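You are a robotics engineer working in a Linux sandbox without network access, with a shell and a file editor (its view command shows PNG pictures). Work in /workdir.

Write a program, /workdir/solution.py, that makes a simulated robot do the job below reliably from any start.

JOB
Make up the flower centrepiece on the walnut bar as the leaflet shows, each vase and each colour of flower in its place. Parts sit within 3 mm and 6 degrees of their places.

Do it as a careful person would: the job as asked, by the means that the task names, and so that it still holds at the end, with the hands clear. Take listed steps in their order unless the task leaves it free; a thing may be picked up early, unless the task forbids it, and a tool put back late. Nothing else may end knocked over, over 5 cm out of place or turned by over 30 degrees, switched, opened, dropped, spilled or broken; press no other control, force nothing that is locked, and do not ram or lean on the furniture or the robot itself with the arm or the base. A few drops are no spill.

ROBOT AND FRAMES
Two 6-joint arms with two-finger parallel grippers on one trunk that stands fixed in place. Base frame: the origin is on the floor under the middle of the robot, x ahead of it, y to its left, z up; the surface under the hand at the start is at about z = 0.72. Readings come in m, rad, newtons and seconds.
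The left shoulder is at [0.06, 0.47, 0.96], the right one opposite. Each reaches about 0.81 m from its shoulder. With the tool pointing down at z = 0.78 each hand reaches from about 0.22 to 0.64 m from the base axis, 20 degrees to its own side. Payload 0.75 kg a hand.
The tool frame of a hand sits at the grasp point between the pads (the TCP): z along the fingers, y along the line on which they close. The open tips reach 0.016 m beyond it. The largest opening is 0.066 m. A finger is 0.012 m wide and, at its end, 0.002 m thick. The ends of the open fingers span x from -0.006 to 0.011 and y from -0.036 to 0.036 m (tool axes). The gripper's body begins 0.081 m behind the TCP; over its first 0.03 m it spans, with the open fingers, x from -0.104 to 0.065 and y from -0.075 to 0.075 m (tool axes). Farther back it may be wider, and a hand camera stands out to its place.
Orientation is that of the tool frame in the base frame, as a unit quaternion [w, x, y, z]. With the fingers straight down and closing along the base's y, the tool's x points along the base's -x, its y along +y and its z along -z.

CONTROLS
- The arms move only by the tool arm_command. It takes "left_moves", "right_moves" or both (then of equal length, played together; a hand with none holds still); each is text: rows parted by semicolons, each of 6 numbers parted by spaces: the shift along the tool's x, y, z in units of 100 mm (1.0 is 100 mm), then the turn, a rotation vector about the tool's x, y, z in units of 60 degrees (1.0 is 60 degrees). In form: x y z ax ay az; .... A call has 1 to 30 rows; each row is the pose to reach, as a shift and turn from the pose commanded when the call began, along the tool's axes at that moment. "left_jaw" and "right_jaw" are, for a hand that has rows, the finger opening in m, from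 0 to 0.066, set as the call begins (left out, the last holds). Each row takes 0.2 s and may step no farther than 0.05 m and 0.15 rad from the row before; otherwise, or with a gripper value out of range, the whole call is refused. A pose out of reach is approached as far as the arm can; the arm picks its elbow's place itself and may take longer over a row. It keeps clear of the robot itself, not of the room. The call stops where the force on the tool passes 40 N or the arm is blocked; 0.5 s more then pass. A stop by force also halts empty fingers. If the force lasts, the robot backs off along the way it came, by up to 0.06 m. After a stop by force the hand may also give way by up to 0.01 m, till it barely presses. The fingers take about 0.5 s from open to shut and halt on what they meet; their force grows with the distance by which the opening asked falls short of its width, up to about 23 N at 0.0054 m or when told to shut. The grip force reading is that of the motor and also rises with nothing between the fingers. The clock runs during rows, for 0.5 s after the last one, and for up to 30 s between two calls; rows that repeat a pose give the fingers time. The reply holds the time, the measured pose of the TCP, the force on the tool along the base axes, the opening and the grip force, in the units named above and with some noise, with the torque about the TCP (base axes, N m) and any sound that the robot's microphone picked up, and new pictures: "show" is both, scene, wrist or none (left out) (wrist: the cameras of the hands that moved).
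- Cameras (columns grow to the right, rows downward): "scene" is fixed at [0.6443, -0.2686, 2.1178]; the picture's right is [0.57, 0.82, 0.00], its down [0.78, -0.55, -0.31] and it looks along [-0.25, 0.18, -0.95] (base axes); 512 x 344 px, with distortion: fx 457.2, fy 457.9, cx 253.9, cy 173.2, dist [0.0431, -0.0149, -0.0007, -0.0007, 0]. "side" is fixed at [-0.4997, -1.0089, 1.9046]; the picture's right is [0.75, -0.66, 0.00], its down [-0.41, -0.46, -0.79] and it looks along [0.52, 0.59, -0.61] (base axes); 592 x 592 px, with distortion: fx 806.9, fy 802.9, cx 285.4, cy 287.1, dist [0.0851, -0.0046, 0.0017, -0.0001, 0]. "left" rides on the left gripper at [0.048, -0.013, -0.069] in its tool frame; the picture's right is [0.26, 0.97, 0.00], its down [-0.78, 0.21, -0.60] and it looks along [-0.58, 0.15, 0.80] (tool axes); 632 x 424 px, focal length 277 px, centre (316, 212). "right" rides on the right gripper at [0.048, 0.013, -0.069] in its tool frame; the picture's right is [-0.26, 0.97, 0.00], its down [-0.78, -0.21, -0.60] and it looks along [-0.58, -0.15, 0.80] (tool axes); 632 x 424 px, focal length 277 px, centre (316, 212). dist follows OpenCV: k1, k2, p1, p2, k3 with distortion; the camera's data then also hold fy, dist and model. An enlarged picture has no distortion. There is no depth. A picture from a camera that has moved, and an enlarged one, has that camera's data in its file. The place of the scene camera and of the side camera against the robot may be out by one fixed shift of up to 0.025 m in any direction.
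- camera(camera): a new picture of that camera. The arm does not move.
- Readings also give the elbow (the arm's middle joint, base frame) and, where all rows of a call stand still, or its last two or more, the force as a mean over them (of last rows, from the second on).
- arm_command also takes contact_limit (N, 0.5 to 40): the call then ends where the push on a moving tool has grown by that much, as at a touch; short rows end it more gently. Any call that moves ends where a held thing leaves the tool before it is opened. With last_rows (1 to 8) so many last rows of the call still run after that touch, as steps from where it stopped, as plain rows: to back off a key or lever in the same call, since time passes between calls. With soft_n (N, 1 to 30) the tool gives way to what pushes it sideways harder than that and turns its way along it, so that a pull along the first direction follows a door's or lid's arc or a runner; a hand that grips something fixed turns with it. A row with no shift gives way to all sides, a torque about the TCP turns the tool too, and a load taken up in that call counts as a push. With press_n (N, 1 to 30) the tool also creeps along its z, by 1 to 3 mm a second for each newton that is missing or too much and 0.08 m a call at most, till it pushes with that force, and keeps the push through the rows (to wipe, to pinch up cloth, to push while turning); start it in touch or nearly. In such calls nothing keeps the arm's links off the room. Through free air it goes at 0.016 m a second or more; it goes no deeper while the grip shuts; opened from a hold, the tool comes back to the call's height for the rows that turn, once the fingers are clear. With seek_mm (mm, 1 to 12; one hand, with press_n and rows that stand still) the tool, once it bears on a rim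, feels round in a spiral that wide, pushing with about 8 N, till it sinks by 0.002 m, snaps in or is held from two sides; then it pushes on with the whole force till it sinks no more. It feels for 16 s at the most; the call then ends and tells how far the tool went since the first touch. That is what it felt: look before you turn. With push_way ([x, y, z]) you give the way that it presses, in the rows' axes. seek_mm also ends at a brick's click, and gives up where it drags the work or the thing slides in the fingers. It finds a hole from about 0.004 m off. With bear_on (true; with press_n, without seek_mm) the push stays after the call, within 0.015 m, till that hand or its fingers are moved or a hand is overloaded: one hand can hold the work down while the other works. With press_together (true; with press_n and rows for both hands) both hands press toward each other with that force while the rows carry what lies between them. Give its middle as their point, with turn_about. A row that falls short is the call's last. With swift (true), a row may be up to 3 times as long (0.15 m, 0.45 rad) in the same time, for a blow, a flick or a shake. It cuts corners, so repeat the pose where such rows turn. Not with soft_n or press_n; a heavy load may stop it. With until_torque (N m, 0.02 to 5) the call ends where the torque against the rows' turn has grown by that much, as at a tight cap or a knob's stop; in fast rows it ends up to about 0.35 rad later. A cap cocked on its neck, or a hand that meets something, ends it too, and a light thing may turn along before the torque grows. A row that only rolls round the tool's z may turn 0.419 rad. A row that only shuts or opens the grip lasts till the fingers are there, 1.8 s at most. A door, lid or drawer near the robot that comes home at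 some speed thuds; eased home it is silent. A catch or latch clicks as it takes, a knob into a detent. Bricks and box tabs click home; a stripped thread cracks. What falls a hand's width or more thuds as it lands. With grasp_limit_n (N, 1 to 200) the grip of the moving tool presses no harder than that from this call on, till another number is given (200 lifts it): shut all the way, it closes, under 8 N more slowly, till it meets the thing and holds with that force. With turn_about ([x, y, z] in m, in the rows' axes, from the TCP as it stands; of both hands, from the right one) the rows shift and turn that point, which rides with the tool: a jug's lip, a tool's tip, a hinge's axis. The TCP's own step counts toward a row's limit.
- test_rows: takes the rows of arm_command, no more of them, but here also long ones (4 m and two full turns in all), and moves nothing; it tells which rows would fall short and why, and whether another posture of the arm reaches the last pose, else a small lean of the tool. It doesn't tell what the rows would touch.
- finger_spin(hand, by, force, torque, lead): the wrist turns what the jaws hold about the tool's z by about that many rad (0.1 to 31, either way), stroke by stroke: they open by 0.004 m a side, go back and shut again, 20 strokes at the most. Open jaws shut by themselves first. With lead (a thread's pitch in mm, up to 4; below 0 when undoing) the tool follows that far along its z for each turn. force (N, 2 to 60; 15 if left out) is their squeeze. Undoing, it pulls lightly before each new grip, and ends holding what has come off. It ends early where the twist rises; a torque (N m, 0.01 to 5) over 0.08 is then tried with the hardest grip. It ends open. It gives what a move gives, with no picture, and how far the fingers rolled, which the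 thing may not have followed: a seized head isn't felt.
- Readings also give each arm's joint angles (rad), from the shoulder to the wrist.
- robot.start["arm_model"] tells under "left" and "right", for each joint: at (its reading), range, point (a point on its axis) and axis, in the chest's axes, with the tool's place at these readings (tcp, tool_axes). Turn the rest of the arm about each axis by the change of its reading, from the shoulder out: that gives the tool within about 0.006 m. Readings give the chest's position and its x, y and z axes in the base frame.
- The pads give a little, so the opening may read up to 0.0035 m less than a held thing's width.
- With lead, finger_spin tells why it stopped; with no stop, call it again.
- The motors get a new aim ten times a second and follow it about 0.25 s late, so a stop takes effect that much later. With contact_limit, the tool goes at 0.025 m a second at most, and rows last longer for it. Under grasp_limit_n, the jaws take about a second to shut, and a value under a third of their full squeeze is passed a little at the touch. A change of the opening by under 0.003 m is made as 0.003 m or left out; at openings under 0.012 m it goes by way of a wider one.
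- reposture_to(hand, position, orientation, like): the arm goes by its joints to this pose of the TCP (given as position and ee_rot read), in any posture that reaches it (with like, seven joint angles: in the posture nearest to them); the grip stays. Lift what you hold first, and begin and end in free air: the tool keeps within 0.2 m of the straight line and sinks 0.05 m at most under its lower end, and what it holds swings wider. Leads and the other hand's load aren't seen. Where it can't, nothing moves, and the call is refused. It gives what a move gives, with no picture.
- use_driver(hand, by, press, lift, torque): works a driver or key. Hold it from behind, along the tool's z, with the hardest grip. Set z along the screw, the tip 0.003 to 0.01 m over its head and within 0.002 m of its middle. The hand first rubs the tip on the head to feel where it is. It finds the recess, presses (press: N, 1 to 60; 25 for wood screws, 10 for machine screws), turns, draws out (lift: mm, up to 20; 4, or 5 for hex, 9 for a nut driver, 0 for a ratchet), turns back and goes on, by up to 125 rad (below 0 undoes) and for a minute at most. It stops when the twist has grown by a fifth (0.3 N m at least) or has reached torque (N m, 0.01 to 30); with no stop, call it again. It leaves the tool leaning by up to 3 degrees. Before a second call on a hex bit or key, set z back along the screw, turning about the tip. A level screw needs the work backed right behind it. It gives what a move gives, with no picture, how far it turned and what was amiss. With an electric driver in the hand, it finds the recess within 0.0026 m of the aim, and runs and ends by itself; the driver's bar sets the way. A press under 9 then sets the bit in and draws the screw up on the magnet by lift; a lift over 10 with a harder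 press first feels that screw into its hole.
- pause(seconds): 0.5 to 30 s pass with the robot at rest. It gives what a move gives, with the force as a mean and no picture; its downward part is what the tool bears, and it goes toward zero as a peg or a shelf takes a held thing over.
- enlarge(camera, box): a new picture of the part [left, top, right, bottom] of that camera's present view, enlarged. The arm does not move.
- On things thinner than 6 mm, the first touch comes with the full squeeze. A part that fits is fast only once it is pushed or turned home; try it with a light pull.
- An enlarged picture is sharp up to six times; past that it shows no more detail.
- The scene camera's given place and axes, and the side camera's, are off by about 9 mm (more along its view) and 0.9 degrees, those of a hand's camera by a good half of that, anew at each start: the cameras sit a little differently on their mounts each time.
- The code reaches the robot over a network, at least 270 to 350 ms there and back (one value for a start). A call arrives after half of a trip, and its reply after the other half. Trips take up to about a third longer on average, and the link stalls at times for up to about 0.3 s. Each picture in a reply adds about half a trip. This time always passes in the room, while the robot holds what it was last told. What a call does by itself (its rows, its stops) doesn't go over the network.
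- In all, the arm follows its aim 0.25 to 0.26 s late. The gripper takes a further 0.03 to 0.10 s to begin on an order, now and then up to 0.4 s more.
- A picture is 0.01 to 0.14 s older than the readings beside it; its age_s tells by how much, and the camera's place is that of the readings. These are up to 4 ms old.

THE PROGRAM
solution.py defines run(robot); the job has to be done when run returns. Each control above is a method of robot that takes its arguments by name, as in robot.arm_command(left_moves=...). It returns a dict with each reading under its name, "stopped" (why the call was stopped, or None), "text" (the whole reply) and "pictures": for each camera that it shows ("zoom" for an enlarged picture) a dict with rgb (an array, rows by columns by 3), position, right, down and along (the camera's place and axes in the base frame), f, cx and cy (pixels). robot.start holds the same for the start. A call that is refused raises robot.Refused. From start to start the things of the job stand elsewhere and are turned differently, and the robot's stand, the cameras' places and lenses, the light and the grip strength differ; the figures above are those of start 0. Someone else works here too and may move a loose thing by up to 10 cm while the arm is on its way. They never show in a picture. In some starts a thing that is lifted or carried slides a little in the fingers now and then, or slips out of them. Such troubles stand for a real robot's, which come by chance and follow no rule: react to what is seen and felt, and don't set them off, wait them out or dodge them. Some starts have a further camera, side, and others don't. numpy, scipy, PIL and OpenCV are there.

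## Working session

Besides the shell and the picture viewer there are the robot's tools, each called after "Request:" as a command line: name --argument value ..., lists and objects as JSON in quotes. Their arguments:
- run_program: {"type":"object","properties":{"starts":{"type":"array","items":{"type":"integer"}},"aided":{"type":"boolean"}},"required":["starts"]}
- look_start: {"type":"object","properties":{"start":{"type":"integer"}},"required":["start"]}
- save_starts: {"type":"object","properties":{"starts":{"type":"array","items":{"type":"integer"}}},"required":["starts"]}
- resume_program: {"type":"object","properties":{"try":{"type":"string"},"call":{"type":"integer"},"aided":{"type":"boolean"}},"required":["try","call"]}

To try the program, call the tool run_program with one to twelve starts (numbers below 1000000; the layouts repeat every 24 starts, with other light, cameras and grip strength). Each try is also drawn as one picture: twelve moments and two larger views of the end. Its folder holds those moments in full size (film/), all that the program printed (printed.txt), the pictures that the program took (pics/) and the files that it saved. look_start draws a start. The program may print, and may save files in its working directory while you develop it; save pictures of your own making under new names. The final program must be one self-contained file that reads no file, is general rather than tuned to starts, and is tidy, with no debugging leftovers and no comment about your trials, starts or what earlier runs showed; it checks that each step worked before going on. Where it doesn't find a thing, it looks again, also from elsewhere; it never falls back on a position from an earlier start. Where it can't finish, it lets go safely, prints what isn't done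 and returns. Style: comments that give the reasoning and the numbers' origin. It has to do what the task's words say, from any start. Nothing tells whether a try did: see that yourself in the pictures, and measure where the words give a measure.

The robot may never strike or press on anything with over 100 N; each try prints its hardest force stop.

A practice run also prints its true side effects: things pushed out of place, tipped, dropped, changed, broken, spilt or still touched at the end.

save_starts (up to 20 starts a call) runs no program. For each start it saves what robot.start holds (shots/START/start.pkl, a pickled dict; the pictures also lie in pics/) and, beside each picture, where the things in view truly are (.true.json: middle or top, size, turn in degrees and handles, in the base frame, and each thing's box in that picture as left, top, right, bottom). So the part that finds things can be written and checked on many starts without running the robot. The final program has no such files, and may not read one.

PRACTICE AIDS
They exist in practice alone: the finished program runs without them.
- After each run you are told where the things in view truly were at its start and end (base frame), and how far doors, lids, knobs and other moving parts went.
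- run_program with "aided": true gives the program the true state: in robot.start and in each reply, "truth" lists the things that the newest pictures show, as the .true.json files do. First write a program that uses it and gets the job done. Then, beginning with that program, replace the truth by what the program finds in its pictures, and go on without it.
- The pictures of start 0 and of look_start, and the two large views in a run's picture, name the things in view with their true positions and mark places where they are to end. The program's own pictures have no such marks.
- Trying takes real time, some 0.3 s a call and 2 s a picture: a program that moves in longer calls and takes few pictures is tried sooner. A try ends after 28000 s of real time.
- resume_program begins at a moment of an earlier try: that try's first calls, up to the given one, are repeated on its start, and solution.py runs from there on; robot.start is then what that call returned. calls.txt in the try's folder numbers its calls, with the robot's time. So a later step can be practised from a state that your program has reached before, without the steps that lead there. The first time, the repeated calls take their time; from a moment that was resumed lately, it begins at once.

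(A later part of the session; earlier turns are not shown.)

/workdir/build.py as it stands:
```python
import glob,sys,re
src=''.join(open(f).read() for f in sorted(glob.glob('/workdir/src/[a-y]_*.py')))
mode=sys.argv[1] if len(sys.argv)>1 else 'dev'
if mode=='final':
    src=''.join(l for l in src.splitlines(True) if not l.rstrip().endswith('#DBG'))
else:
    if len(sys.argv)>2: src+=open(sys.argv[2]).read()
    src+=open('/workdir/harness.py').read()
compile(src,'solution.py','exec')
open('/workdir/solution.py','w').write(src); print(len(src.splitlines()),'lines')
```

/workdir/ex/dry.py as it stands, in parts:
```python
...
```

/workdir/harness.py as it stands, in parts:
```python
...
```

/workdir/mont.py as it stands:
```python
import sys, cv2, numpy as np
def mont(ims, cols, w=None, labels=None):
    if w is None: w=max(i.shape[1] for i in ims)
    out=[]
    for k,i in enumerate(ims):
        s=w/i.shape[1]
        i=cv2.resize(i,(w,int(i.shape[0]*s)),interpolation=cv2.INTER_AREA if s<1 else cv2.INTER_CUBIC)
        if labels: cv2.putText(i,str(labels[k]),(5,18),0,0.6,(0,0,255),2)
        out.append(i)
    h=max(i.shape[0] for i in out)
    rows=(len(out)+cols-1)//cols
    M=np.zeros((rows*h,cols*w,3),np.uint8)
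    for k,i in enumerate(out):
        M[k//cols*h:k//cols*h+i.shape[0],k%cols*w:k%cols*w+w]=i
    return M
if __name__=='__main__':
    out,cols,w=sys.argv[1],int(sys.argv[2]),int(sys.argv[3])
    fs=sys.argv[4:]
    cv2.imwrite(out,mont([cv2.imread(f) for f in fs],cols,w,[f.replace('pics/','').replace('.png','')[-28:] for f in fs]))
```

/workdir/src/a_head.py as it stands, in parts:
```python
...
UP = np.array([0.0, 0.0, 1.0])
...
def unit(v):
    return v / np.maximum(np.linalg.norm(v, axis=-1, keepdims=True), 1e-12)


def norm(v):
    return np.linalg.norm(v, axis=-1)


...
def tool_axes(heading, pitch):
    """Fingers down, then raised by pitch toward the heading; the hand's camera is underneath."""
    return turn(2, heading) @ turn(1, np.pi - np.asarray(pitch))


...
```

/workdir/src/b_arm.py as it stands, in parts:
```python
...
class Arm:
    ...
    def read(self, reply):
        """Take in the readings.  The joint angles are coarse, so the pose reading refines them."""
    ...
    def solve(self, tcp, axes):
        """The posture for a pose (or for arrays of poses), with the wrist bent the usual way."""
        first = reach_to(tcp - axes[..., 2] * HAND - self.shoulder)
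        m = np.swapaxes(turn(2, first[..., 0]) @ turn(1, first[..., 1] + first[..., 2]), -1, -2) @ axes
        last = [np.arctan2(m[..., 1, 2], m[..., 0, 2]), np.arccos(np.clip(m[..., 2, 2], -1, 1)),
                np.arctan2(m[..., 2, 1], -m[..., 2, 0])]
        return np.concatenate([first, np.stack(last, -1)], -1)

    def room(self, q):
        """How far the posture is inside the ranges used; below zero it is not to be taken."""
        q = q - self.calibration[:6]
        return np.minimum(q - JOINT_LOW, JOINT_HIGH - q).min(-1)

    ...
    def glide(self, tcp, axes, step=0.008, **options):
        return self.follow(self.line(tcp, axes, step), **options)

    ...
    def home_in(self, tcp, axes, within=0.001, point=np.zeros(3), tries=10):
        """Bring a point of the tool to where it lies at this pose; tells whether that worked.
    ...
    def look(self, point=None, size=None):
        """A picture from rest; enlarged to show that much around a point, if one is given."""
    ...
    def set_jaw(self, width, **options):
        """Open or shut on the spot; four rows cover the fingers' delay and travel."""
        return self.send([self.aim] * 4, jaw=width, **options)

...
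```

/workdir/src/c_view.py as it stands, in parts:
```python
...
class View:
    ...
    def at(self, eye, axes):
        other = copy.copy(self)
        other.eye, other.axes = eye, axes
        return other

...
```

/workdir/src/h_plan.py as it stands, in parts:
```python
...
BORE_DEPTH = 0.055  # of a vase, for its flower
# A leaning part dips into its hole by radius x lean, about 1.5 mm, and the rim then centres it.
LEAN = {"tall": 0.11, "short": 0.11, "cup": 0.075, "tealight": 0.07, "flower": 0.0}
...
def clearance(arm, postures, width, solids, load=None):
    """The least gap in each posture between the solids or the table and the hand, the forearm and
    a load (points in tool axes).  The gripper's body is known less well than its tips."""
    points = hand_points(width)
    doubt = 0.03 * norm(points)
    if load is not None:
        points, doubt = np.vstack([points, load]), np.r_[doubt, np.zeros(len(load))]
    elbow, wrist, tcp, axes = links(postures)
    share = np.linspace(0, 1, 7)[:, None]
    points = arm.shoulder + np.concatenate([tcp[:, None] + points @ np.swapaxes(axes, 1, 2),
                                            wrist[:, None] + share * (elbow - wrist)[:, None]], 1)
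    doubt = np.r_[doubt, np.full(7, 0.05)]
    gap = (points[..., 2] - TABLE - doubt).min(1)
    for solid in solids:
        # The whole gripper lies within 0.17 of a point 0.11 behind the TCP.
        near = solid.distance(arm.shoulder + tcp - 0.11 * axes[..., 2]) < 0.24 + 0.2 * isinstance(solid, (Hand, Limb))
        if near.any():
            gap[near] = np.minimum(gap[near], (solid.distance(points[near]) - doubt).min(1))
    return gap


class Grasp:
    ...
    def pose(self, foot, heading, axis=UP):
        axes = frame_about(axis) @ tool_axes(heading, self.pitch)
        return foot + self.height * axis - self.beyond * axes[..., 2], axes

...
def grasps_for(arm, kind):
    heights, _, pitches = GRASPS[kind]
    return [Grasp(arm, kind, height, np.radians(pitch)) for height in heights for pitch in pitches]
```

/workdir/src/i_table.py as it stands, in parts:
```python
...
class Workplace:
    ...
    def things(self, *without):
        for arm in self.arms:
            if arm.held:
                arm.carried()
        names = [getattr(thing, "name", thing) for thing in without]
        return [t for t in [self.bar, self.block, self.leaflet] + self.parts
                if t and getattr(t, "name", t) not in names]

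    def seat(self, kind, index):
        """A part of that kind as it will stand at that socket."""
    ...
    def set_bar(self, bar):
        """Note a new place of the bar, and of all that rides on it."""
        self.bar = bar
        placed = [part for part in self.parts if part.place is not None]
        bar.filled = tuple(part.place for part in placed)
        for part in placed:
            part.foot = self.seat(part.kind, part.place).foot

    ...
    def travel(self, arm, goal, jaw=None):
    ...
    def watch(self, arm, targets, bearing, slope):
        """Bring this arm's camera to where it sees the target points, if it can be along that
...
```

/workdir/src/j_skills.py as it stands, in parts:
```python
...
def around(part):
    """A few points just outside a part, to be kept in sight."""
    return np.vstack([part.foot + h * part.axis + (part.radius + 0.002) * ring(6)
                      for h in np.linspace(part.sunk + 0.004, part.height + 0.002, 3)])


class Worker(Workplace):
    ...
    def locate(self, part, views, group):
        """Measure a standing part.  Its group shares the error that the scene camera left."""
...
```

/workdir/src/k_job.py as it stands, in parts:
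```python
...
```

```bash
        The play is less than the arm's own scatter.  So the part is leant, its low edge is dipped
        into the hole a little short of the far wall and slid against that wall with about 1 N;
        the rim centres it and it drops in.  Only then is it stood upright and lowered.
        """
        part = arm.held
        way = np.sign(lean) * unit((goal.foot - arm.shoulder) * [1, 1, 0])
        axis = unit(UP + abs(lean) * way)
        # As deep as the finger tips allow, and never to the floor: the rest it slides by itself.
        depth = min(goal.sunk - 0.002, arm.grasp.height - 0.018, 0.036)
        self.bring_over(arm, goal, heading, axis)

        def mouth():
            return self.seat(part.kind, goal.place).foot + goal.sunk * UP

        def state(tag):  #DBG
            F = turn(2, arm.q[0])  #DBG
            note(tag, (1000 * (arm.carried().foot - mouth()) @ F).round(1), np.degrees(part.axis @ F)[:2].round(1))  #DBG
        note("insert", part.kind, goal.place, arm.side, lean, arm.q.round(2))  #DBG
        for attempt in range(10):
            arm.glide(*self.pose_for(arm, mouth() + 0.006 * UP - 0.0025 * way, heading, axis), 0.004)
            self.check_grip(arm, True)
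            arm.home_in(*self.pose_for(arm, mouth() + 0.005 * UP - 0.0025 * way, heading, axis),
                        [0.001, 0.0005, 0.002] if lean else 0.0015, arm.grip.foot, 14)
            state("home")  #DBG
            down = (mouth()[2] - 0.0065 - arm.carried().foot[2]) * UP
            shifts = [share * down for share in (0.2, 0.4, 0.6, 0.8, 1, 1)]
            shifts += [down + slide * way for slide in np.linspace(0.0006, 0.006, 10) if lean]
            arm.follow(arm.shifted(arm.grip.foot, shifts, (0, 1, 1)), free=False)
            state("slid")  #DBG
            if (mouth() - arm.carried().foot)[2] > 0.0022:
                arm.glide(*self.pose_for(arm, mouth() - depth * UP, heading), 0.003, free=False)
                state("upright")  #DBG
                part.sunk = arm.grip.sunk = (mouth() - arm.carried().foot)[2]
                self.check_grip(arm, True)
                state("seen")  #DBG
                off = arm.carried().foot - mouth()
                if off[2] < -0.4 * depth and norm(off[:2]) < 0.0025 + 0.005 * (not lean) and part.axis[2] > np.cos(0.1):
                    break
            part.sunk = arm.grip.sunk = 0.0
            tcp, axes = arm.pose()
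            arm.glide(tcp + (mouth()[2] + 0.008 - arm.carried().foot[2]) * part.axis, axes, 0.003, free=False)
        else:
            raise Setback("the %s would not go in" % part.kind)
        note("inserted", part.kind, goal.place, attempt)  #DBG
        self.let_go(arm)
        part.place, part.sunk, part.axis = goal.place, goal.sunk, UP
        self.set_bar(self.bar)
        views = [arm.look(), self.other(arm).look(part.top - min(part.height / 2, 0.04) * UP, 0.14)]
        seen, share = self.measure(part, views, [0.002, 0.002, 0.004, 0.03, 0.03], True, (12, 8, 5, 3, 2, 2))
        note("END", part.kind, goal.place, (1000 * (seen.foot - part.foot)).round(1), np.degrees(seen.axis[:2]).round(1), share)  #DBG

    def hand_over(self, giver, spot, heading, grasp):
        """Pass the held flower to the other hand, in the air."""
        part, taker = giver.held, grasp.arm
        self.travel(giver, giver.solve(*self.pose_for(giver, spot, heading)))
        self.watch(taker, around(giver.carried()), heading + np.pi / 2, 0.35)
        self.check_grip(giver, False)
        giver.home_in(*self.pose_for(giver, spot, heading), 0.004, tries=2)
        merit, heading = grasp.best_heading(giver.carried(), grasp.opening, self.things(part) + arm_solids(giver))
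        note("hand over", merit, np.degrees([heading, grasp.pitch]).round(), grasp.height, giver.grasp.height)  #DBG
        if merit < 0:
            raise Setback("no room to take the flower over")
        self.come_near(part, grasp, heading)
        self.check_grip(giver, False)
        self.close_on(part, grasp, heading)
        self.let_go(giver)
E
cat > src/k_job.py <<'E'


# ------------------------------------------------------------------------------------- the job

# The leaflet's steps: the kind of part, its colour, and the sockets that it goes to.
STEPS = [("tall", None, (1, 3, 5)), ("short", None, (0, 2, 4, 6)), ("cup", None, (7, 8, 9)),
         ("tealight", None, (7, 8, 9)), ("flower", "red", (3, 1, 5)), ("flower", "yellow", (0, 6)),
         ("flower", "white", (2, 4))]
Option = collections.namedtuple("Option", "merit grasp heading lean")


class Job(Worker):
    def prepare(self):
        for arm in self.arms:
            arm.settle_at(arm.parked())
        bar = spot_bar(self.camera.look())
        if bar is None:
            raise Setback("the bar is not to be seen")
        self.bar = calibrate(self.arms, bar)
        self.camera.calibrate(self.bar)
        self.survey()
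        # The table's edges are not known, but it surely lies between the things that stand on it.
        corners = [self.bar.top + self.bar.axes @ (BAR_HALF * [x, y, 0]) for x in (-1, 1) for y in (-1, 1)]
        feet = [part.foot + part.radius * out for part in self.parts for out in ring(8)]
        self.table = cv2.convexHull(np.array(corners + feet, np.float32)[:, :2].copy())

    def survey(self):
        """Look at the table from above with both arms out of the way."""
        self.park(*self.arms)
        placed = [part for part in self.parts if part.place is not None]
        loose = [part.top for part in self.parts if part.place is None]
        for points in [loose + [self.bar.top]] * bool(loose) + [None]:
            view = self.camera.overview(self.bar, points)
            self.block = spot_block(view, self.bar) or self.block
            self.leaflet = self.leaflet or spot_leaflet(view, self.bar)
            self.parts = placed + spot_parts(view, self.bar, self.block, placed)
            if len(self.parts) == 20:
                break
        note("survey", points is None, collections.Counter(p.colour or p.kind for p in self.parts if p.place is None))  #DBG
        self.view = view  #DBG

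    def options(self, part, grasps, leaving, *without):
        """The ways of taking a part, or of leaving it there, the best first."""
        solids = self.things(part, *without)
        lean = LEAN[part.kind] if leaving and part.place is not None else 0.0
        found = []
        for grasp in grasps:
            # Leaning inward needs less reach, but the part drops in less surely.
            for sign, worth in ((1, 1.0), (-1, 0.6))[:1 + bool(lean)]:
                merit, heading = grasp.best_heading(part, grasp.release if leaving else grasp.opening, solids, sign * lean)
                if merit > 0:
                    found.append(Option(worth * merit * (1 - 0.1 * grasp.pitch), grasp, heading, sign * lean))
                if merit > 0.6:
                    break
        return sorted(found, key=lambda option: -option.merit)

    def pair_up(self, parts, leavings):
        """The best part to take with a grasp that also suits one of the ways of leaving it."""
        best = (0, None, None, None)
        for leaving in leavings:
            for part in parts:
                if leaving.merit > best[0] + 0.03:
                    for taking in self.options(part, [leaving.grasp], False):
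                        merit = min(leaving.merit, taking.merit + 0.1)
                        if merit > best[0]:
                            best = (merit, part, taking, leaving)
        return best

    def free_spots(self, part):
        """Places on the table that both arms reach, the roomiest and nearest first."""
        spots = grid(*workplace(self.bar, 0.01), [TABLE])
        spots = spots[[cv2.pointPolygonTest(self.table, tuple(spot[:2]), True) > 0.004 for spot in spots]]
        room = nearest(self.things(part), spots + 0.008 * UP) - part.radius
        far = np.max([norm((spots - arm.shoulder)[:, :2]) for arm in self.arms], 0)
        merit = np.where(room > 0.012, np.minimum(room, 0.045) - 0.3 * far, -np.inf)
        while merit.max() > -np.inf:
            spot = spots[merit.argmax()]
            yield Part(part.kind, spot)
            merit[norm(spots - spot) < 0.025] = -np.inf

    def by_table(self, parts, leavings):
        """A first leg to a place on the table from where one of the leavings can be reached."""
        best = (0, None, None, None, None)
        every = [grasp for arm in self.arms for grasp in grasps_for(arm, parts[0].kind)]
        for spot in itertools.islice(self.free_spots(parts[0]), 8):
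            second = self.pair_up([spot], leavings)[0]
            if second > best[0]:
                first = self.pair_up(parts, self.options(spot, every, True))
                if min(first[0], second) > best[0]:
                    best = (min(first[0], second),) + first[1:] + (spot,)
            if best[0] > 0.8 * min(leavings[0].merit, 0.8):
                break
        return best

    def meeting(self, giving, taking):
        """Where between the arms, and with which heading of the giver, a flower is best passed."""
        best = (0, None, None)
        for spot in grid([0.36, 0.44, 0.29], [0], [0.80, 0.86]):
            flower = Part("flower", spot)
            if nearest(self.things(giving.arm.held), part_points(flower)).min() > 0.025:
                merit, heading = giving.best_heading(flower, giving.release, self.things(giving.arm.held))
                if merit > best[0]:
                    giver = arm_solids(giving.arm, giving.arm.solve(*giving.pose(spot, heading)), giving.release)
                    merit = min(merit, taking.best_heading(flower, taking.opening, self.things() + giver)[0])
                    best = max(best, (merit, spot, heading), key=lambda m: m[0])
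            if best[0] > 0.6:
                break
        return best

    def by_hand(self, parts, leavings):
        """A first grasp on a flower, from which the other hand can take it for one of the leavings."""
        takings = sorted(((option, part) for part in parts for arm in self.arms
                          for option in self.options(part, grasps_for(arm, "flower"), False)), key=lambda t: -t[0].merit)
        pairs = [(min(leaving.merit, taking.merit + 0.1), part, taking, leaving) for taking, part in takings
                 for leaving in leavings if taking.grasp.arm is not leaving.grasp.arm
                 and abs(taking.grasp.height - leaving.grasp.height) > 0.025]
        best = (0, None, None, None, None, None)
        for merit, part, taking, leaving in sorted(pairs, key=lambda p: -p[0])[:12]:
            if merit > best[0] + 0.05:
                met, spot, heading = self.meeting(taking.grasp, leaving.grasp)
                if min(merit, met + 0.1) > best[0] and met > 0:
                    best = (min(merit, met + 0.1), part, taking, leaving, spot, heading)
        return best

    def advance(self, kind, colour, index):
        """Bring one part to its place, or to where the other arm can take it."""
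        goal = self.seat(kind, index)
        parts = [part for part in self.parts if (part.kind, part.colour, part.place) == (kind, colour, None)]
        if not parts:
            raise Setback("no %s is to be seen" % kind)
        leavings = self.options(goal, [grasp for arm in self.arms for grasp in grasps_for(arm, kind)], True)
        if not leavings:
            raise Setback("neither hand has a way to socket %d" % index)
        direct = self.pair_up(parts, leavings)
        relay = (0,)
        if direct[0] < 0.6 * leavings[0].merit:
            relay = (self.by_hand if kind == "flower" else self.by_table)(parts, leavings)
        plan = direct if direct[0] >= 0.7 * relay[0] else relay
        merit, part, taking, leaving = plan[:4]
        note("=== plan", kind, colour, index, "best", leavings[0].merit, "direct", direct[0], "relay", relay[0])  #DBG
        if merit == 0:
            raise Setback("no way to bring a %s to socket %d" % (kind, index))
        self.take(part, taking.grasp, taking.heading)
        if plan is relay and kind != "flower":
            self.stand_down(leaving.grasp.arm, plan[4], leaving.heading)
            return
        if plan is relay:
            self.hand_over(taking.grasp.arm, *plan[4:], leaving.grasp)
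        self.insert(leaving.grasp.arm, goal, leaving.heading, leaving.lean)

    def to_do(self):
        done = [(part.kind, part.place) for part in self.parts]
        return [(kind, colour, index) for kind, colour, places in STEPS for index in places if (kind, index) not in done]

    def recover(self):
        for arm in self.arms:
            if arm.held:
                raise RuntimeError("held")


def run(robot):
    job = Job(robot)
    job.prepare()
    dump(job)  #DBG
    setbacks = 0
    while job.to_do() and setbacks < 5:
        try:
            job.advance(*job.to_do()[0])
        except Setback as setback:
            note("SETBACK", setback)  #DBG
            print(setback)
            setbacks += 1
            job.recover()
        job.survey()
    print("left", len(job.to_do()))
E
sed -i 's/^import copy$/import collections\nimport copy\nimport itertools/' src/a_head.py
sed -i 's/        self.grip = None  # a copy of that part in tool axes/        self.grasp = None  # how it was meant to be held\n        self.grip = None  # a copy of that part in tool axes/' src/b_arm.py
cat >> harness.py <<'E'
def dump(job):
    v = job.view; d = dict(v.__dict__, smooth=None, rgb=np.clip(v.rgb, 0, 255).astype(np.uint8))
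    _pk.dump((d, job.bar.place, [a.calibration for a in job.arms], job.camera.correction), open('ov.pkl', 'wb'))
E
cat > ex/dry.py <<'E'
"""planner + travel dry run on saved overviews (no robot)"""
import sys; sys.path.insert(0,'/workdir')
import dev,numpy as np,pickle,glob,cv2,time,os,traceback
S=dev.code(); V=int(os.environ.get('V',0)); N=[]
def note(*a):
    N.append(a)
    if V: print(*[round(x,3) if isinstance(x,float) else x for x in a])
S.note=note
class R: pass
def send(s,aims,jaw=None,**k):
    if jaw is not None: s.jaw=s.width=jaw
def follow(s,path,free=True,jaw=None):
    s.joints=path[-1]-s.calibration[:6]; S.rows+=len(path); send(s,0,jaw)
S.Arm.follow=follow; S.Arm.send=send; S.Arm.look=lambda *a:None
S.Job.locate=S.Job.check_grip=lambda *a:None
def fits(arm,part): arm.width=2*part.radius; return True
S.Job.fits=staticmethod(fits); S.Job.measure=lambda s,p,*a,**k:(p,1.)
def layout(n):
    fs=[f for f in sorted(glob.glob('/workdir/runs/*/ov.pkl')) if int(f.split('start')[1].split('/')[0])%24==n]
    if not fs: return None
    d,b,cal,_=pickle.load(open(fs[-1],'rb')); v=S.View.__new__(S.View); v.__dict__=d; v.smooth=cv2.GaussianBlur(v.rgb.astype(np.float32),(0,0),.7)
    r=R(); r.start=dev.log(fs[-1].split('/')[-2])[0][2]; J=S.Job(r)
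    for a,c in zip(J.arms,cal): a.calibration=c; a.joints=a.parked()-c[:6]; a.settle_at=lambda q:None
    J.camera.look=lambda:None; J.camera.calibrate=lambda b:None; J.camera.overview=lambda *a:v
    S.spot_bar=lambda *a:S.Bar(*b); S.calibrate=lambda a,b:b
    J.prepare(); return J
if __name__=='__main__':
  for n in map(int,sys.argv[1:]):
    S.rows=0; J=layout(n); t=time.time(); out=[]
    if J is None: continue
    while J.to_do():
        step=J.to_do()[0]; N.clear()
        try: J.advance(*step); J.park(*J.arms)
        except S.Setback as e:
            out.append('\n   %s%d FAIL(%s)'%(step[0][:2],step[2],e))
            for a in J.arms: a.held=None; a.joints=a.parked()-a.calibration[:6]
            p=[p for p in J.parts if (p.kind,p.colour,p.place)==(step[0],step[1],None)]
            if not p: break
            p=max(p,key=lambda p:p.foot[2]); p.place=step[2]; p.axis=S.UP; J.set_bar(J.bar); continue
        pl=[a for a in N if a[0]=='=== plan'][0]; ins=[a for a in N if a[0]=='insert']; worst=min(a[3] for a in N if a[0]=='way')
        out.append('%s%d:%s%d%s'%(step[0][:2],step[2],ins[0][3][0].upper() if ins else '>',10*max(pl[7],.7*pl[9]),('-' if ins and ins[0][4]<0 else '')+('h' if any(a[0]=='hand over' for a in N) else '')+('!' if worst<-.003 else '')))
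        if len(out)>45: break
    print(n,J.bar.place.round(2),'%ds %d rows'%(time.time()-t,S.rows),' '.join(out),flush=True)
E
export OMP_NUM_THREADS=1; (timeout 550 python3 ex/dry.py 8 11 > /tmp/a.txt 2>&1 & timeout 550 python3 ex/dry.py 1 19 > /tmp/b.txt 2>&1; wait); cat /tmp/a.txt /tmp/b.txt
```

```text
8 [ 0.48 -0.02 -1.78] 76s 3560 rows ta1:L10 ta3:L7 ta5:>7 ta5:R10 sh0:L9 sh2:L3- sh4:>3 sh4:R4 sh6:>6 sh6:R9 cu7:L2 cu8:R1 cu9:R3 
   te7 FAIL(neither hand has a way to socket 7) 
   te8 FAIL(neither hand has a way to socket 8) 
   te9 FAIL(neither hand has a way to socket 9) fl3:R5 fl1:R3 
   fl5 FAIL(no way to bring a flower to socket 5) 
   fl0 FAIL(no way to bring a flower to socket 0) fl6:R5 fl2:R2 fl4:R5
11 [ 0.48 -0.03 -1.76] 77s 3337 rows ta1:L10 ta3:L7 ta5:>7 ta5:R10 sh0:L9 sh2:L3- sh4:>2 sh4:R4- sh6:>6 sh6:R9 cu7:L1 cu8:R1 cu9:R3 
   te7 FAIL(neither hand has a way to socket 7) 
   te8 FAIL(neither hand has a way to socket 8) 
   te9 FAIL(neither hand has a way to socket 9) fl3:R5 
   fl1 FAIL(no clear way for the right arm) 
   fl5 FAIL(no way to bring a flower to socket 5) 
   fl0 FAIL(no way to bring a flower to socket 0) fl6:R5 fl2:R3 fl4:R5
1 [ 0.6  -0.08 -1.65] 6s 552 rows ta1:L5 ta3:>4 ta3:R7 
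   ta5 FAIL(no tall is to be seen)
19 [ 0.46 -0.04 -1.69] 70s 3646 rows ta1:L10 ta3:L8 ta5:>7 ta5:R10 sh0:L10 sh2:L3- sh4:>3 sh4:R5 sh6:>6 sh6:R9 cu7:L2 cu8:R1 cu9:R3 
   te7 FAIL(neither hand has a way to socket 7) 
   te8 FAIL(neither hand has a way to socket 8) 
   te9 FAIL(neither hand has a way to socket 9) fl3:R5 
   fl1 FAIL(no clear way for the right arm) fl5:R5 
   fl0 FAIL(no way to bring a flower to socket 0) fl6:R5 fl2:R3 fl4:R4
```

```bash
cd /workdir && python3 - <<'E'
s=open('src/h_plan.py').read()
s=s.replace('''    doubt = 0.03 * norm(points)
    if load is not None:
        points, doubt = np.vstack([points, load]), np.r_[doubt, np.zeros(len(load))]
''','''    doubt, tips = 0.03 * norm(points), np.flatnonzero(points[:, 2] > 0)
    if load is not None:
        points, doubt = np.vstack([points, load]), np.r_[doubt, np.zeros(len(load))]
''')
s=s.replace('''    doubt = np.r_[doubt, np.full(7, 0.05)]
''','''    doubt = np.r_[doubt, np.full(7, 0.05)]
    points[:, tips, 2] += 0.004  # it does no harm if the tips brush what is under them
''')
s=s.replace('''# A leaning part dips''','''# How deep each kind is lowered into its hole before it is let go; the rest it slides by itself.
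LOWERED = {"tall": 0.014, "short": 0.014, "cup": 0.011, "tealight": 0.004, "flower": 0.030}
# A leaning part dips''')
open('src/h_plan.py','w').write(s)
s=open('src/j_skills.py').read()
s=s.replace('''        # As deep as the finger tips allow, and never to the floor: the rest it slides by itself.
        depth = min(goal.sunk - 0.002, arm.grasp.height - 0.018, 0.036)
''','''        depth = LOWERED[part.kind]
''')
open('src/j_skills.py','w').write(s)
s=open('src/k_job.py').read()
s=s.replace('''        lean = LEAN[part.kind] if leaving and part.place is not None else 0.0
''','''        lean = 0.0
        if leaving and part.place is not None:
            lean, depth = LEAN[part.kind], LOWERED[part.kind]
            part = part.at(part.foot + (part.sunk - depth) * UP, UP)
            part.sunk = depth
''')
open('src/k_job.py','w').write(s)
E
cat > ex/d2.py <<'E'
from dry import *
def table(J,part,g,width,solids,lean=0):
    arm=g.arm; outward=S.unit((part.foot-arm.shoulder)*[1,1,0]); o=[]
    H=np.arctan2(outward[1],outward[0])+np.radians(np.arange(-132,133,4))
    tcp,axes=g.pose(part.foot,H,part.axis); back,rise=-S.BACK_OFF*axes[...,2],(part.sunk+.012)*part.axis
    st=[(tcp+s,axes) for s in (0,.4*back,back,rise/2,rise)]
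    if lean: st+=[g.pose(part.foot+s,H,S.unit(S.UP+lean*outward)) for s in (rise/3,rise)]
    n=len(st); st+=[(tcp+back+h*S.UP,axes) for h in (.025,.05)]
    q=np.array([arm.solve(*s) for s in st]); room=arm.room(q[:n]).min(0)
    G=np.array([S.clearance(arm,q[k],width,solids+[part]*(part.kind=='flower' and not 3<=k<n)) for k in range(len(q))])
    sc=np.where(room>0,G.min(0),-1); i=sc.argmax()
    return '%s h%.0f p%.0f: '%(arm.side[0],1e3*g.height,np.degrees(g.pitch))+('head %.0f room %.2f gaps %s q %s'%(np.degrees(H[i]),room[i],(1e3*G[:,i]).round().astype(int),q[0,i].round(1)) if sc[i]>-1 else '-')
if __name__=='__main__':
    J=layout(int(sys.argv[1]))
    for k in (1,3,5):
        p=[p for p in J.parts if p.kind=='tall' and p.place is None][0]; p.place=k
    J.set_bar(J.bar); goal=J.seat('short',2); goal.foot[2]+=.004; goal.sunk=.014
    for g in S.grasps_for(J.arms[0],'short'): print(table(J,goal,g,g.release,J.things(),.11))
    for p in J.parts:
        if p.colour=='red':
            print(p.foot)
            for g in S.grasps_for(J.arms[1],'flower')[1::2]: print(table(J,p,g,g.opening,J.things(p)))
E
cd ex && python3 d2.py 8
```

```text
l h60 p0: -
l h60 p15: -
l h60 p30: head -24 room 0.15 gaps [-1  4 18  1  5 -1  5 30 51] q [-0.8  0.9  1.1  0.3  0.7 -0.6]
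l h60 p45: head -20 room 0.21 gaps [ 1  8 23  2  6  1  5 31 48] q [-0.9  0.9  1.3  1.   0.5 -1.3]
l h60 p55: head -20 room 0.21 gaps [ 1 11 26  4  7  2  6 31 45] q [-0.9  0.9  1.4  1.6  0.4 -1.9]
l h60 p65: head -20 room 0.27 gaps [ 4 14 29  5  7  4  6 31 41] q [-0.9  0.9  1.5  2.   0.6 -2.4]
l h60 p72: head -24 room 0.22 gaps [ 2 11 28  4  5  4  6 29 37] q [-0.9  0.9  1.5  2.4  0.7 -2.6]
[ 0.5427 -0.2914  0.728 ]
r h85 p55: head -67 room 0.20 gaps [-4  2  2 21 21 16 32] q [ 0.7  1.   1.2 -0.9  1.5  2.2]
r h85 p75: head -51 room 0.18 gaps [-5  1 -7 -5 -2  9 15] q [ 0.8  1.   1.4 -1.3  1.4  2.4]
r h70 p55: head -55 room 0.28 gaps [-1  5  3  0  4 12 22] q [ 0.7  0.9  1.4 -1.   1.3  2.2]
r h70 p75: head -51 room 0.15 gaps [ 1  1 -9 -5 -3 -3 14] q [ 0.8  1.   1.4 -1.3  1.4  2.4]
r h55 p55: head -55 room 0.24 gaps [-1  1  3 -1  0  4 14] q [ 0.7  0.9  1.4 -1.   1.2  2.2]
r h55 p75: head -39 room 0.19 gaps [ -9  -9  -2  -8 -10  -2   4] q [ 0.7  1.   1.6 -1.5  1.3  2.5]
[ 0.377  -0.3622  0.728 ]
r h85 p55: head 103 room 0.24 gaps [-4  2 13  6 11 16 32] q [-0.1  0.5  2.1  0.9  1.2 -2.6]
r h85 p75: head 91 room 0.01 gaps [ 6 10 23 14 16 21 26] q [-0.3  0.7  2.1  1.2  1.4 -2.8]
r h70 p55: head 103 room 0.20 gaps [ 0  8 17  3  8 13 22] q [-0.1  0.6  2.1  1.   1.2 -2.6]
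r h70 p75: head 99 room 0.04 gaps [10 12 32 10 11 21 22] q [-0.2  0.8  2.   1.1  1.5 -2.8]
r h55 p55: head 75 room 0.02 gaps [ 8 11 26 18 15 13 14] q [-0.2  0.5  2.4  1.5  1.  -2.8]
r h55 p75: head 99 room 0.01 gaps [10 12 29 14 10 26 21] q [-0.2  0.8  2.   1.1  1.4 -2.8]
[ 0.4898 -0.3532  0.728 ]
r h85 p55: head 87 room 0.48 gaps [-4  2 13  6 11 16 32] q [-0.1  0.7  1.8  1.1  1.2 -2.4]
r h85 p75: head 95 room 0.26 gaps [ 6 10 23 12 14 21 26] q [-0.2  0.9  1.6  1.2  1.5 -2.5]
r h70 p55: head 87 room 0.45 gaps [ 0  8 17  3  7 13 22] q [-0.1  0.7  1.8  1.1  1.1 -2.4]
r h70 p75: head 91 room 0.25 gaps [10 12 32 10 11 21 22] q [-0.2  0.9  1.6  1.3  1.5 -2.6]
r h55 p55: head 95 room 0.37 gaps [ 8 11 26  6  7 13 14] q [-0.1  0.8  1.6  1.   1.2 -2.4]
r h55 p75: head 91 room 0.21 gaps [10 12 29 14 10 26 21] q [-0.2  1.   1.6  1.3  1.5 -2.6]
```

```bash
cd /workdir && cat > ex/t7.py <<'E'
def run(robot):
    w=Job(robot); w.prepare(); dump(w); obs,arm=w.arms
    fl=sorted([p for p in w.parts if p.kind=='flower'],key=lambda p:-p.foot[1]+3*p.foot[0]); p=fl[0]
    first=w.watch(arm,around(p),1.5,.9); w.locate(p,[first],[q for q in fl if norm(q.foot-p.foot)<.13])
    h=np.arctan2(*w.block.axes[1::-1,0])%(np.pi/2)-np.pi/4
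    ax=tool_axes(h,0.)
    w.travel(arm,arm.solve(p.top+.05*UP,ax),jaw=.06)
    w.watch(obs,around(p)[6:],-1.,.2)
    out=[]
    for z in (.012,.008,.004,0):
        arm.glide(p.top+z*UP,ax,.005); arm.home_in(p.top+z*UP,ax,.001)
        arm.set_jaw(0); out.append(round(arm.width,4)); obs.look(p.top-.02*UP,.09)
        if z: arm.set_jaw(.06)
    arm.glide(p.top+.06*UP,ax,.005); out.append(arm.width); obs.look(p.top-.0*UP,.17)
    t=p.top+.08*UP
    arm.glide(t,tool_axes(h,.9),.01); obs.look(p.top+.03*UP,.2); out.append(arm.width)
    arm.glide(t,ax,.01); obs.look(p.top+.03*UP,.2)
    print(out)
E
python3 build.py dev ex/t7.py
```

```text
1749 lines
```

Request:
run_program --starts '[18,21]'

```text
start 18: the program ran to its end; ended at 201 s after 91 calls; force stops 0; side effects: centre white1 is still touched; picture: runs/016_start18/film.png
truly, at the start (base frame, m): walnut bar middle [0.476, -0.046, 0.735], turned -76.0 degrees; short bud vase middle [0.508, 0.379, 0.757], turned -72.0 degrees; chrysanthemum middle [0.421, -0.323, 0.795], turned -84.0 degrees; tall bud vase middle [0.561, 0.347, 0.772], turned -107.0 degrees; chrysanthemum middle [0.483, -0.375, 0.795], turned -84.0 degrees; short bud vase middle [0.257, 0.334, 0.757], turned -77.0 degrees; chrysanthemum middle [0.364, -0.329, 0.795], turned -84.0 degrees; tall bud vase middle [0.58, 0.226, 0.772], turned -84.0 degrees; chrysanthemum middle [0.37, -0.386, 0.795], turned -84.0 degrees; short bud vase middle [0.475, 0.268, 0.757], turned -63.0 degrees; chrysanthemum middle [0.54, -0.369, 0.795], turned -84.0 degrees; tall bud vase middle [0.409, 0.26, 0.772], turned -63.0 degrees; chrysanthemum middle [0.534, -0.311, 0.795], turned -84.0 degrees; short bud vase middle [0.473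, 0.216, 0.757], turned -120.0 degrees; chrysanthemum middle [0.427, -0.38, 0.795], turned -84.0 degrees; candle cup middle [0.268, 0.028, 0.737], turned -99.0 degrees
truly, at the end (base frame, m): walnut bar middle [0.476, -0.046, 0.735], turned -76.0 degrees; short bud vase middle [0.508, 0.379, 0.757], turned -72.0 degrees; chrysanthemum middle [0.421, -0.325, 0.795], turned -83.0 degrees; tall bud vase middle [0.561, 0.347, 0.772], turned -107.0 degrees; chrysanthemum middle [0.483, -0.376, 0.795], turned -83.0 degrees; short bud vase middle [0.257, 0.334, 0.757], turned -77.0 degrees; chrysanthemum middle [0.354, -0.322, 0.877], turned -84.0 degrees; tall bud vase middle [0.58, 0.226, 0.772], turned -84.0 degrees; chrysanthemum middle [0.37, -0.39, 0.795], turned -83.0 degrees; short bud vase middle [0.475, 0.268, 0.757], turned -63.0 degrees; chrysanthemum middle [0.54, -0.37, 0.795], turned -83.0 degrees; tall bud vase middle [0.409, 0.26, 0.772], turned -63.0 degrees; chrysanthemum middle [0.533, -0.312, 0.795], turned -83.0 degrees; short bud vase middle [0.473, 0.216, 0.757], turned -120.0 degrees; chrysanthemum middle [0.43, -0.383, 0.795], turned -107.0 degrees; candle cup middle [0.268, 0.028, 0.737], turned -99.0 degrees
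[0.0, 0.039, 0.0394, 0.0394, 0.0394, 0.0394]

start 21: the program ran to its end; ended at 198 s after 87 calls; force stops 0; side effects: centre white1 is still touched; picture: runs/016_start21/film.png
truly, at the start (base frame, m): walnut bar middle [0.476, -0.04, 0.735], turned -76.0 degrees; short bud vase middle [0.527, 0.357, 0.757], turned -124.0 degrees; chrysanthemum middle [0.366, -0.312, 0.795], turned -86.0 degrees; tall bud vase middle [0.62, 0.346, 0.772], turned -55.0 degrees; chrysanthemum middle [0.427, -0.366, 0.795], turned -86.0 degrees; short bud vase middle [0.36, 0.346, 0.757], turned -71.0 degrees; chrysanthemum middle [0.309, -0.316, 0.795], turned -86.0 degrees; tall bud vase middle [0.402, 0.242, 0.772], turned -122.0 degrees; chrysanthemum middle [0.313, -0.373, 0.795], turned -86.0 degrees; short bud vase middle [0.459, 0.325, 0.757], turned -55.0 degrees; chrysanthemum middle [0.484, -0.362, 0.795], turned -86.0 degrees; tall bud vase middle [0.511, 0.211, 0.772], turned -88.0 degrees; chrysanthemum middle [0.48, -0.304, 0.795], turned -86.0 degrees; short bud vase middle [0.565, 0.204, 0.757], turned -86.0 degrees; chrysanthemum middle [0.37, -0.37, 0.795], turned -86.0 degrees; candle cup middle [0.305, 0.005, 0.737], turned -104.0 degrees
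truly, at the end (base frame, m): walnut bar middle [0.476, -0.04, 0.735], turned -76.0 degrees; short bud vase middle [0.527, 0.357, 0.757], turned -124.0 degrees; chrysanthemum middle [0.366, -0.313, 0.795], turned -86.0 degrees; tall bud vase middle [0.62, 0.346, 0.772], turned -55.0 degrees; chrysanthemum middle [0.427, -0.366, 0.795], turned -86.0 degrees; short bud vase middle [0.36, 0.346, 0.757], turned -71.0 degrees; chrysanthemum middle [0.301, -0.316, 0.868], turned -88.0 degrees; tall bud vase middle [0.402, 0.242, 0.772], turned -122.0 degrees; chrysanthemum middle [0.314, -0.375, 0.795], turned -86.0 degrees; short bud vase middle [0.459, 0.325, 0.757], turned -55.0 degrees; chrysanthemum middle [0.484, -0.362, 0.795], turned -86.0 degrees; tall bud vase middle [0.511, 0.211, 0.772], turned -88.0 degrees; chrysanthemum middle [0.48, -0.304, 0.795], turned -86.0 degrees; short bud vase middle [0.565, 0.204, 0.757], turned -86.0 degrees; chrysanthemum middle [0.374, -0.371, 0.795], turned -109.0 degrees; candle cup middle [0.305, 0.005, 0.737], turned -104.0 degrees
[0.0385, 0.039, 0.039, 0.0386, 0.0386, 0.0386]
```

```bash
cd /workdir && tail -n 12 runs/016_start18/notes.txt | cut -c1-200; python3 mont.py v/m.png 4 400 $(ls runs/016_start18/pics/*.png | tail -n 9 | sed '4d') $(ls runs/016_start21/pics/*.png | tail -n 4)
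```

```text
  0.0011 -0.004   0.0008 -0.0002  0.0052 -0.0001 -0.0229  0.0136  0.0016]
[47 121s] spot_bar 0.5934172 [ 0.494  -0.064  -1.3265]
[48 121s] scene camera 481 488 [-0.0108  0.0056  0.0038  0.0031  0.0081  0.0064]
[53 121s] survey True Counter({'short': 4, 'red': 3, 'tall': 3, 'tealight': 3, 'cup': 3, 'white': 2, 'yellow': 2})
[53 121s] way right 0.7800 0.0095
[53 121s] watch right 0.7129 0.1700 [-21.996  46.   ]
[55 135s] measure flower [[78, 100]] [ -0.7  -2.   -0.4  13.9 -58.5]
[55 135s] locate [ 0.3  4.  -0.3] 0.7800
[55 135s] way right 0.7800 0.0010
[57 143s] way left 0.7800 0.0327
[57 143s] watch left 0.6304 0.2100 [-12.5243  20.    ]
[91 200s] END real 87 s cpu 16 s
```

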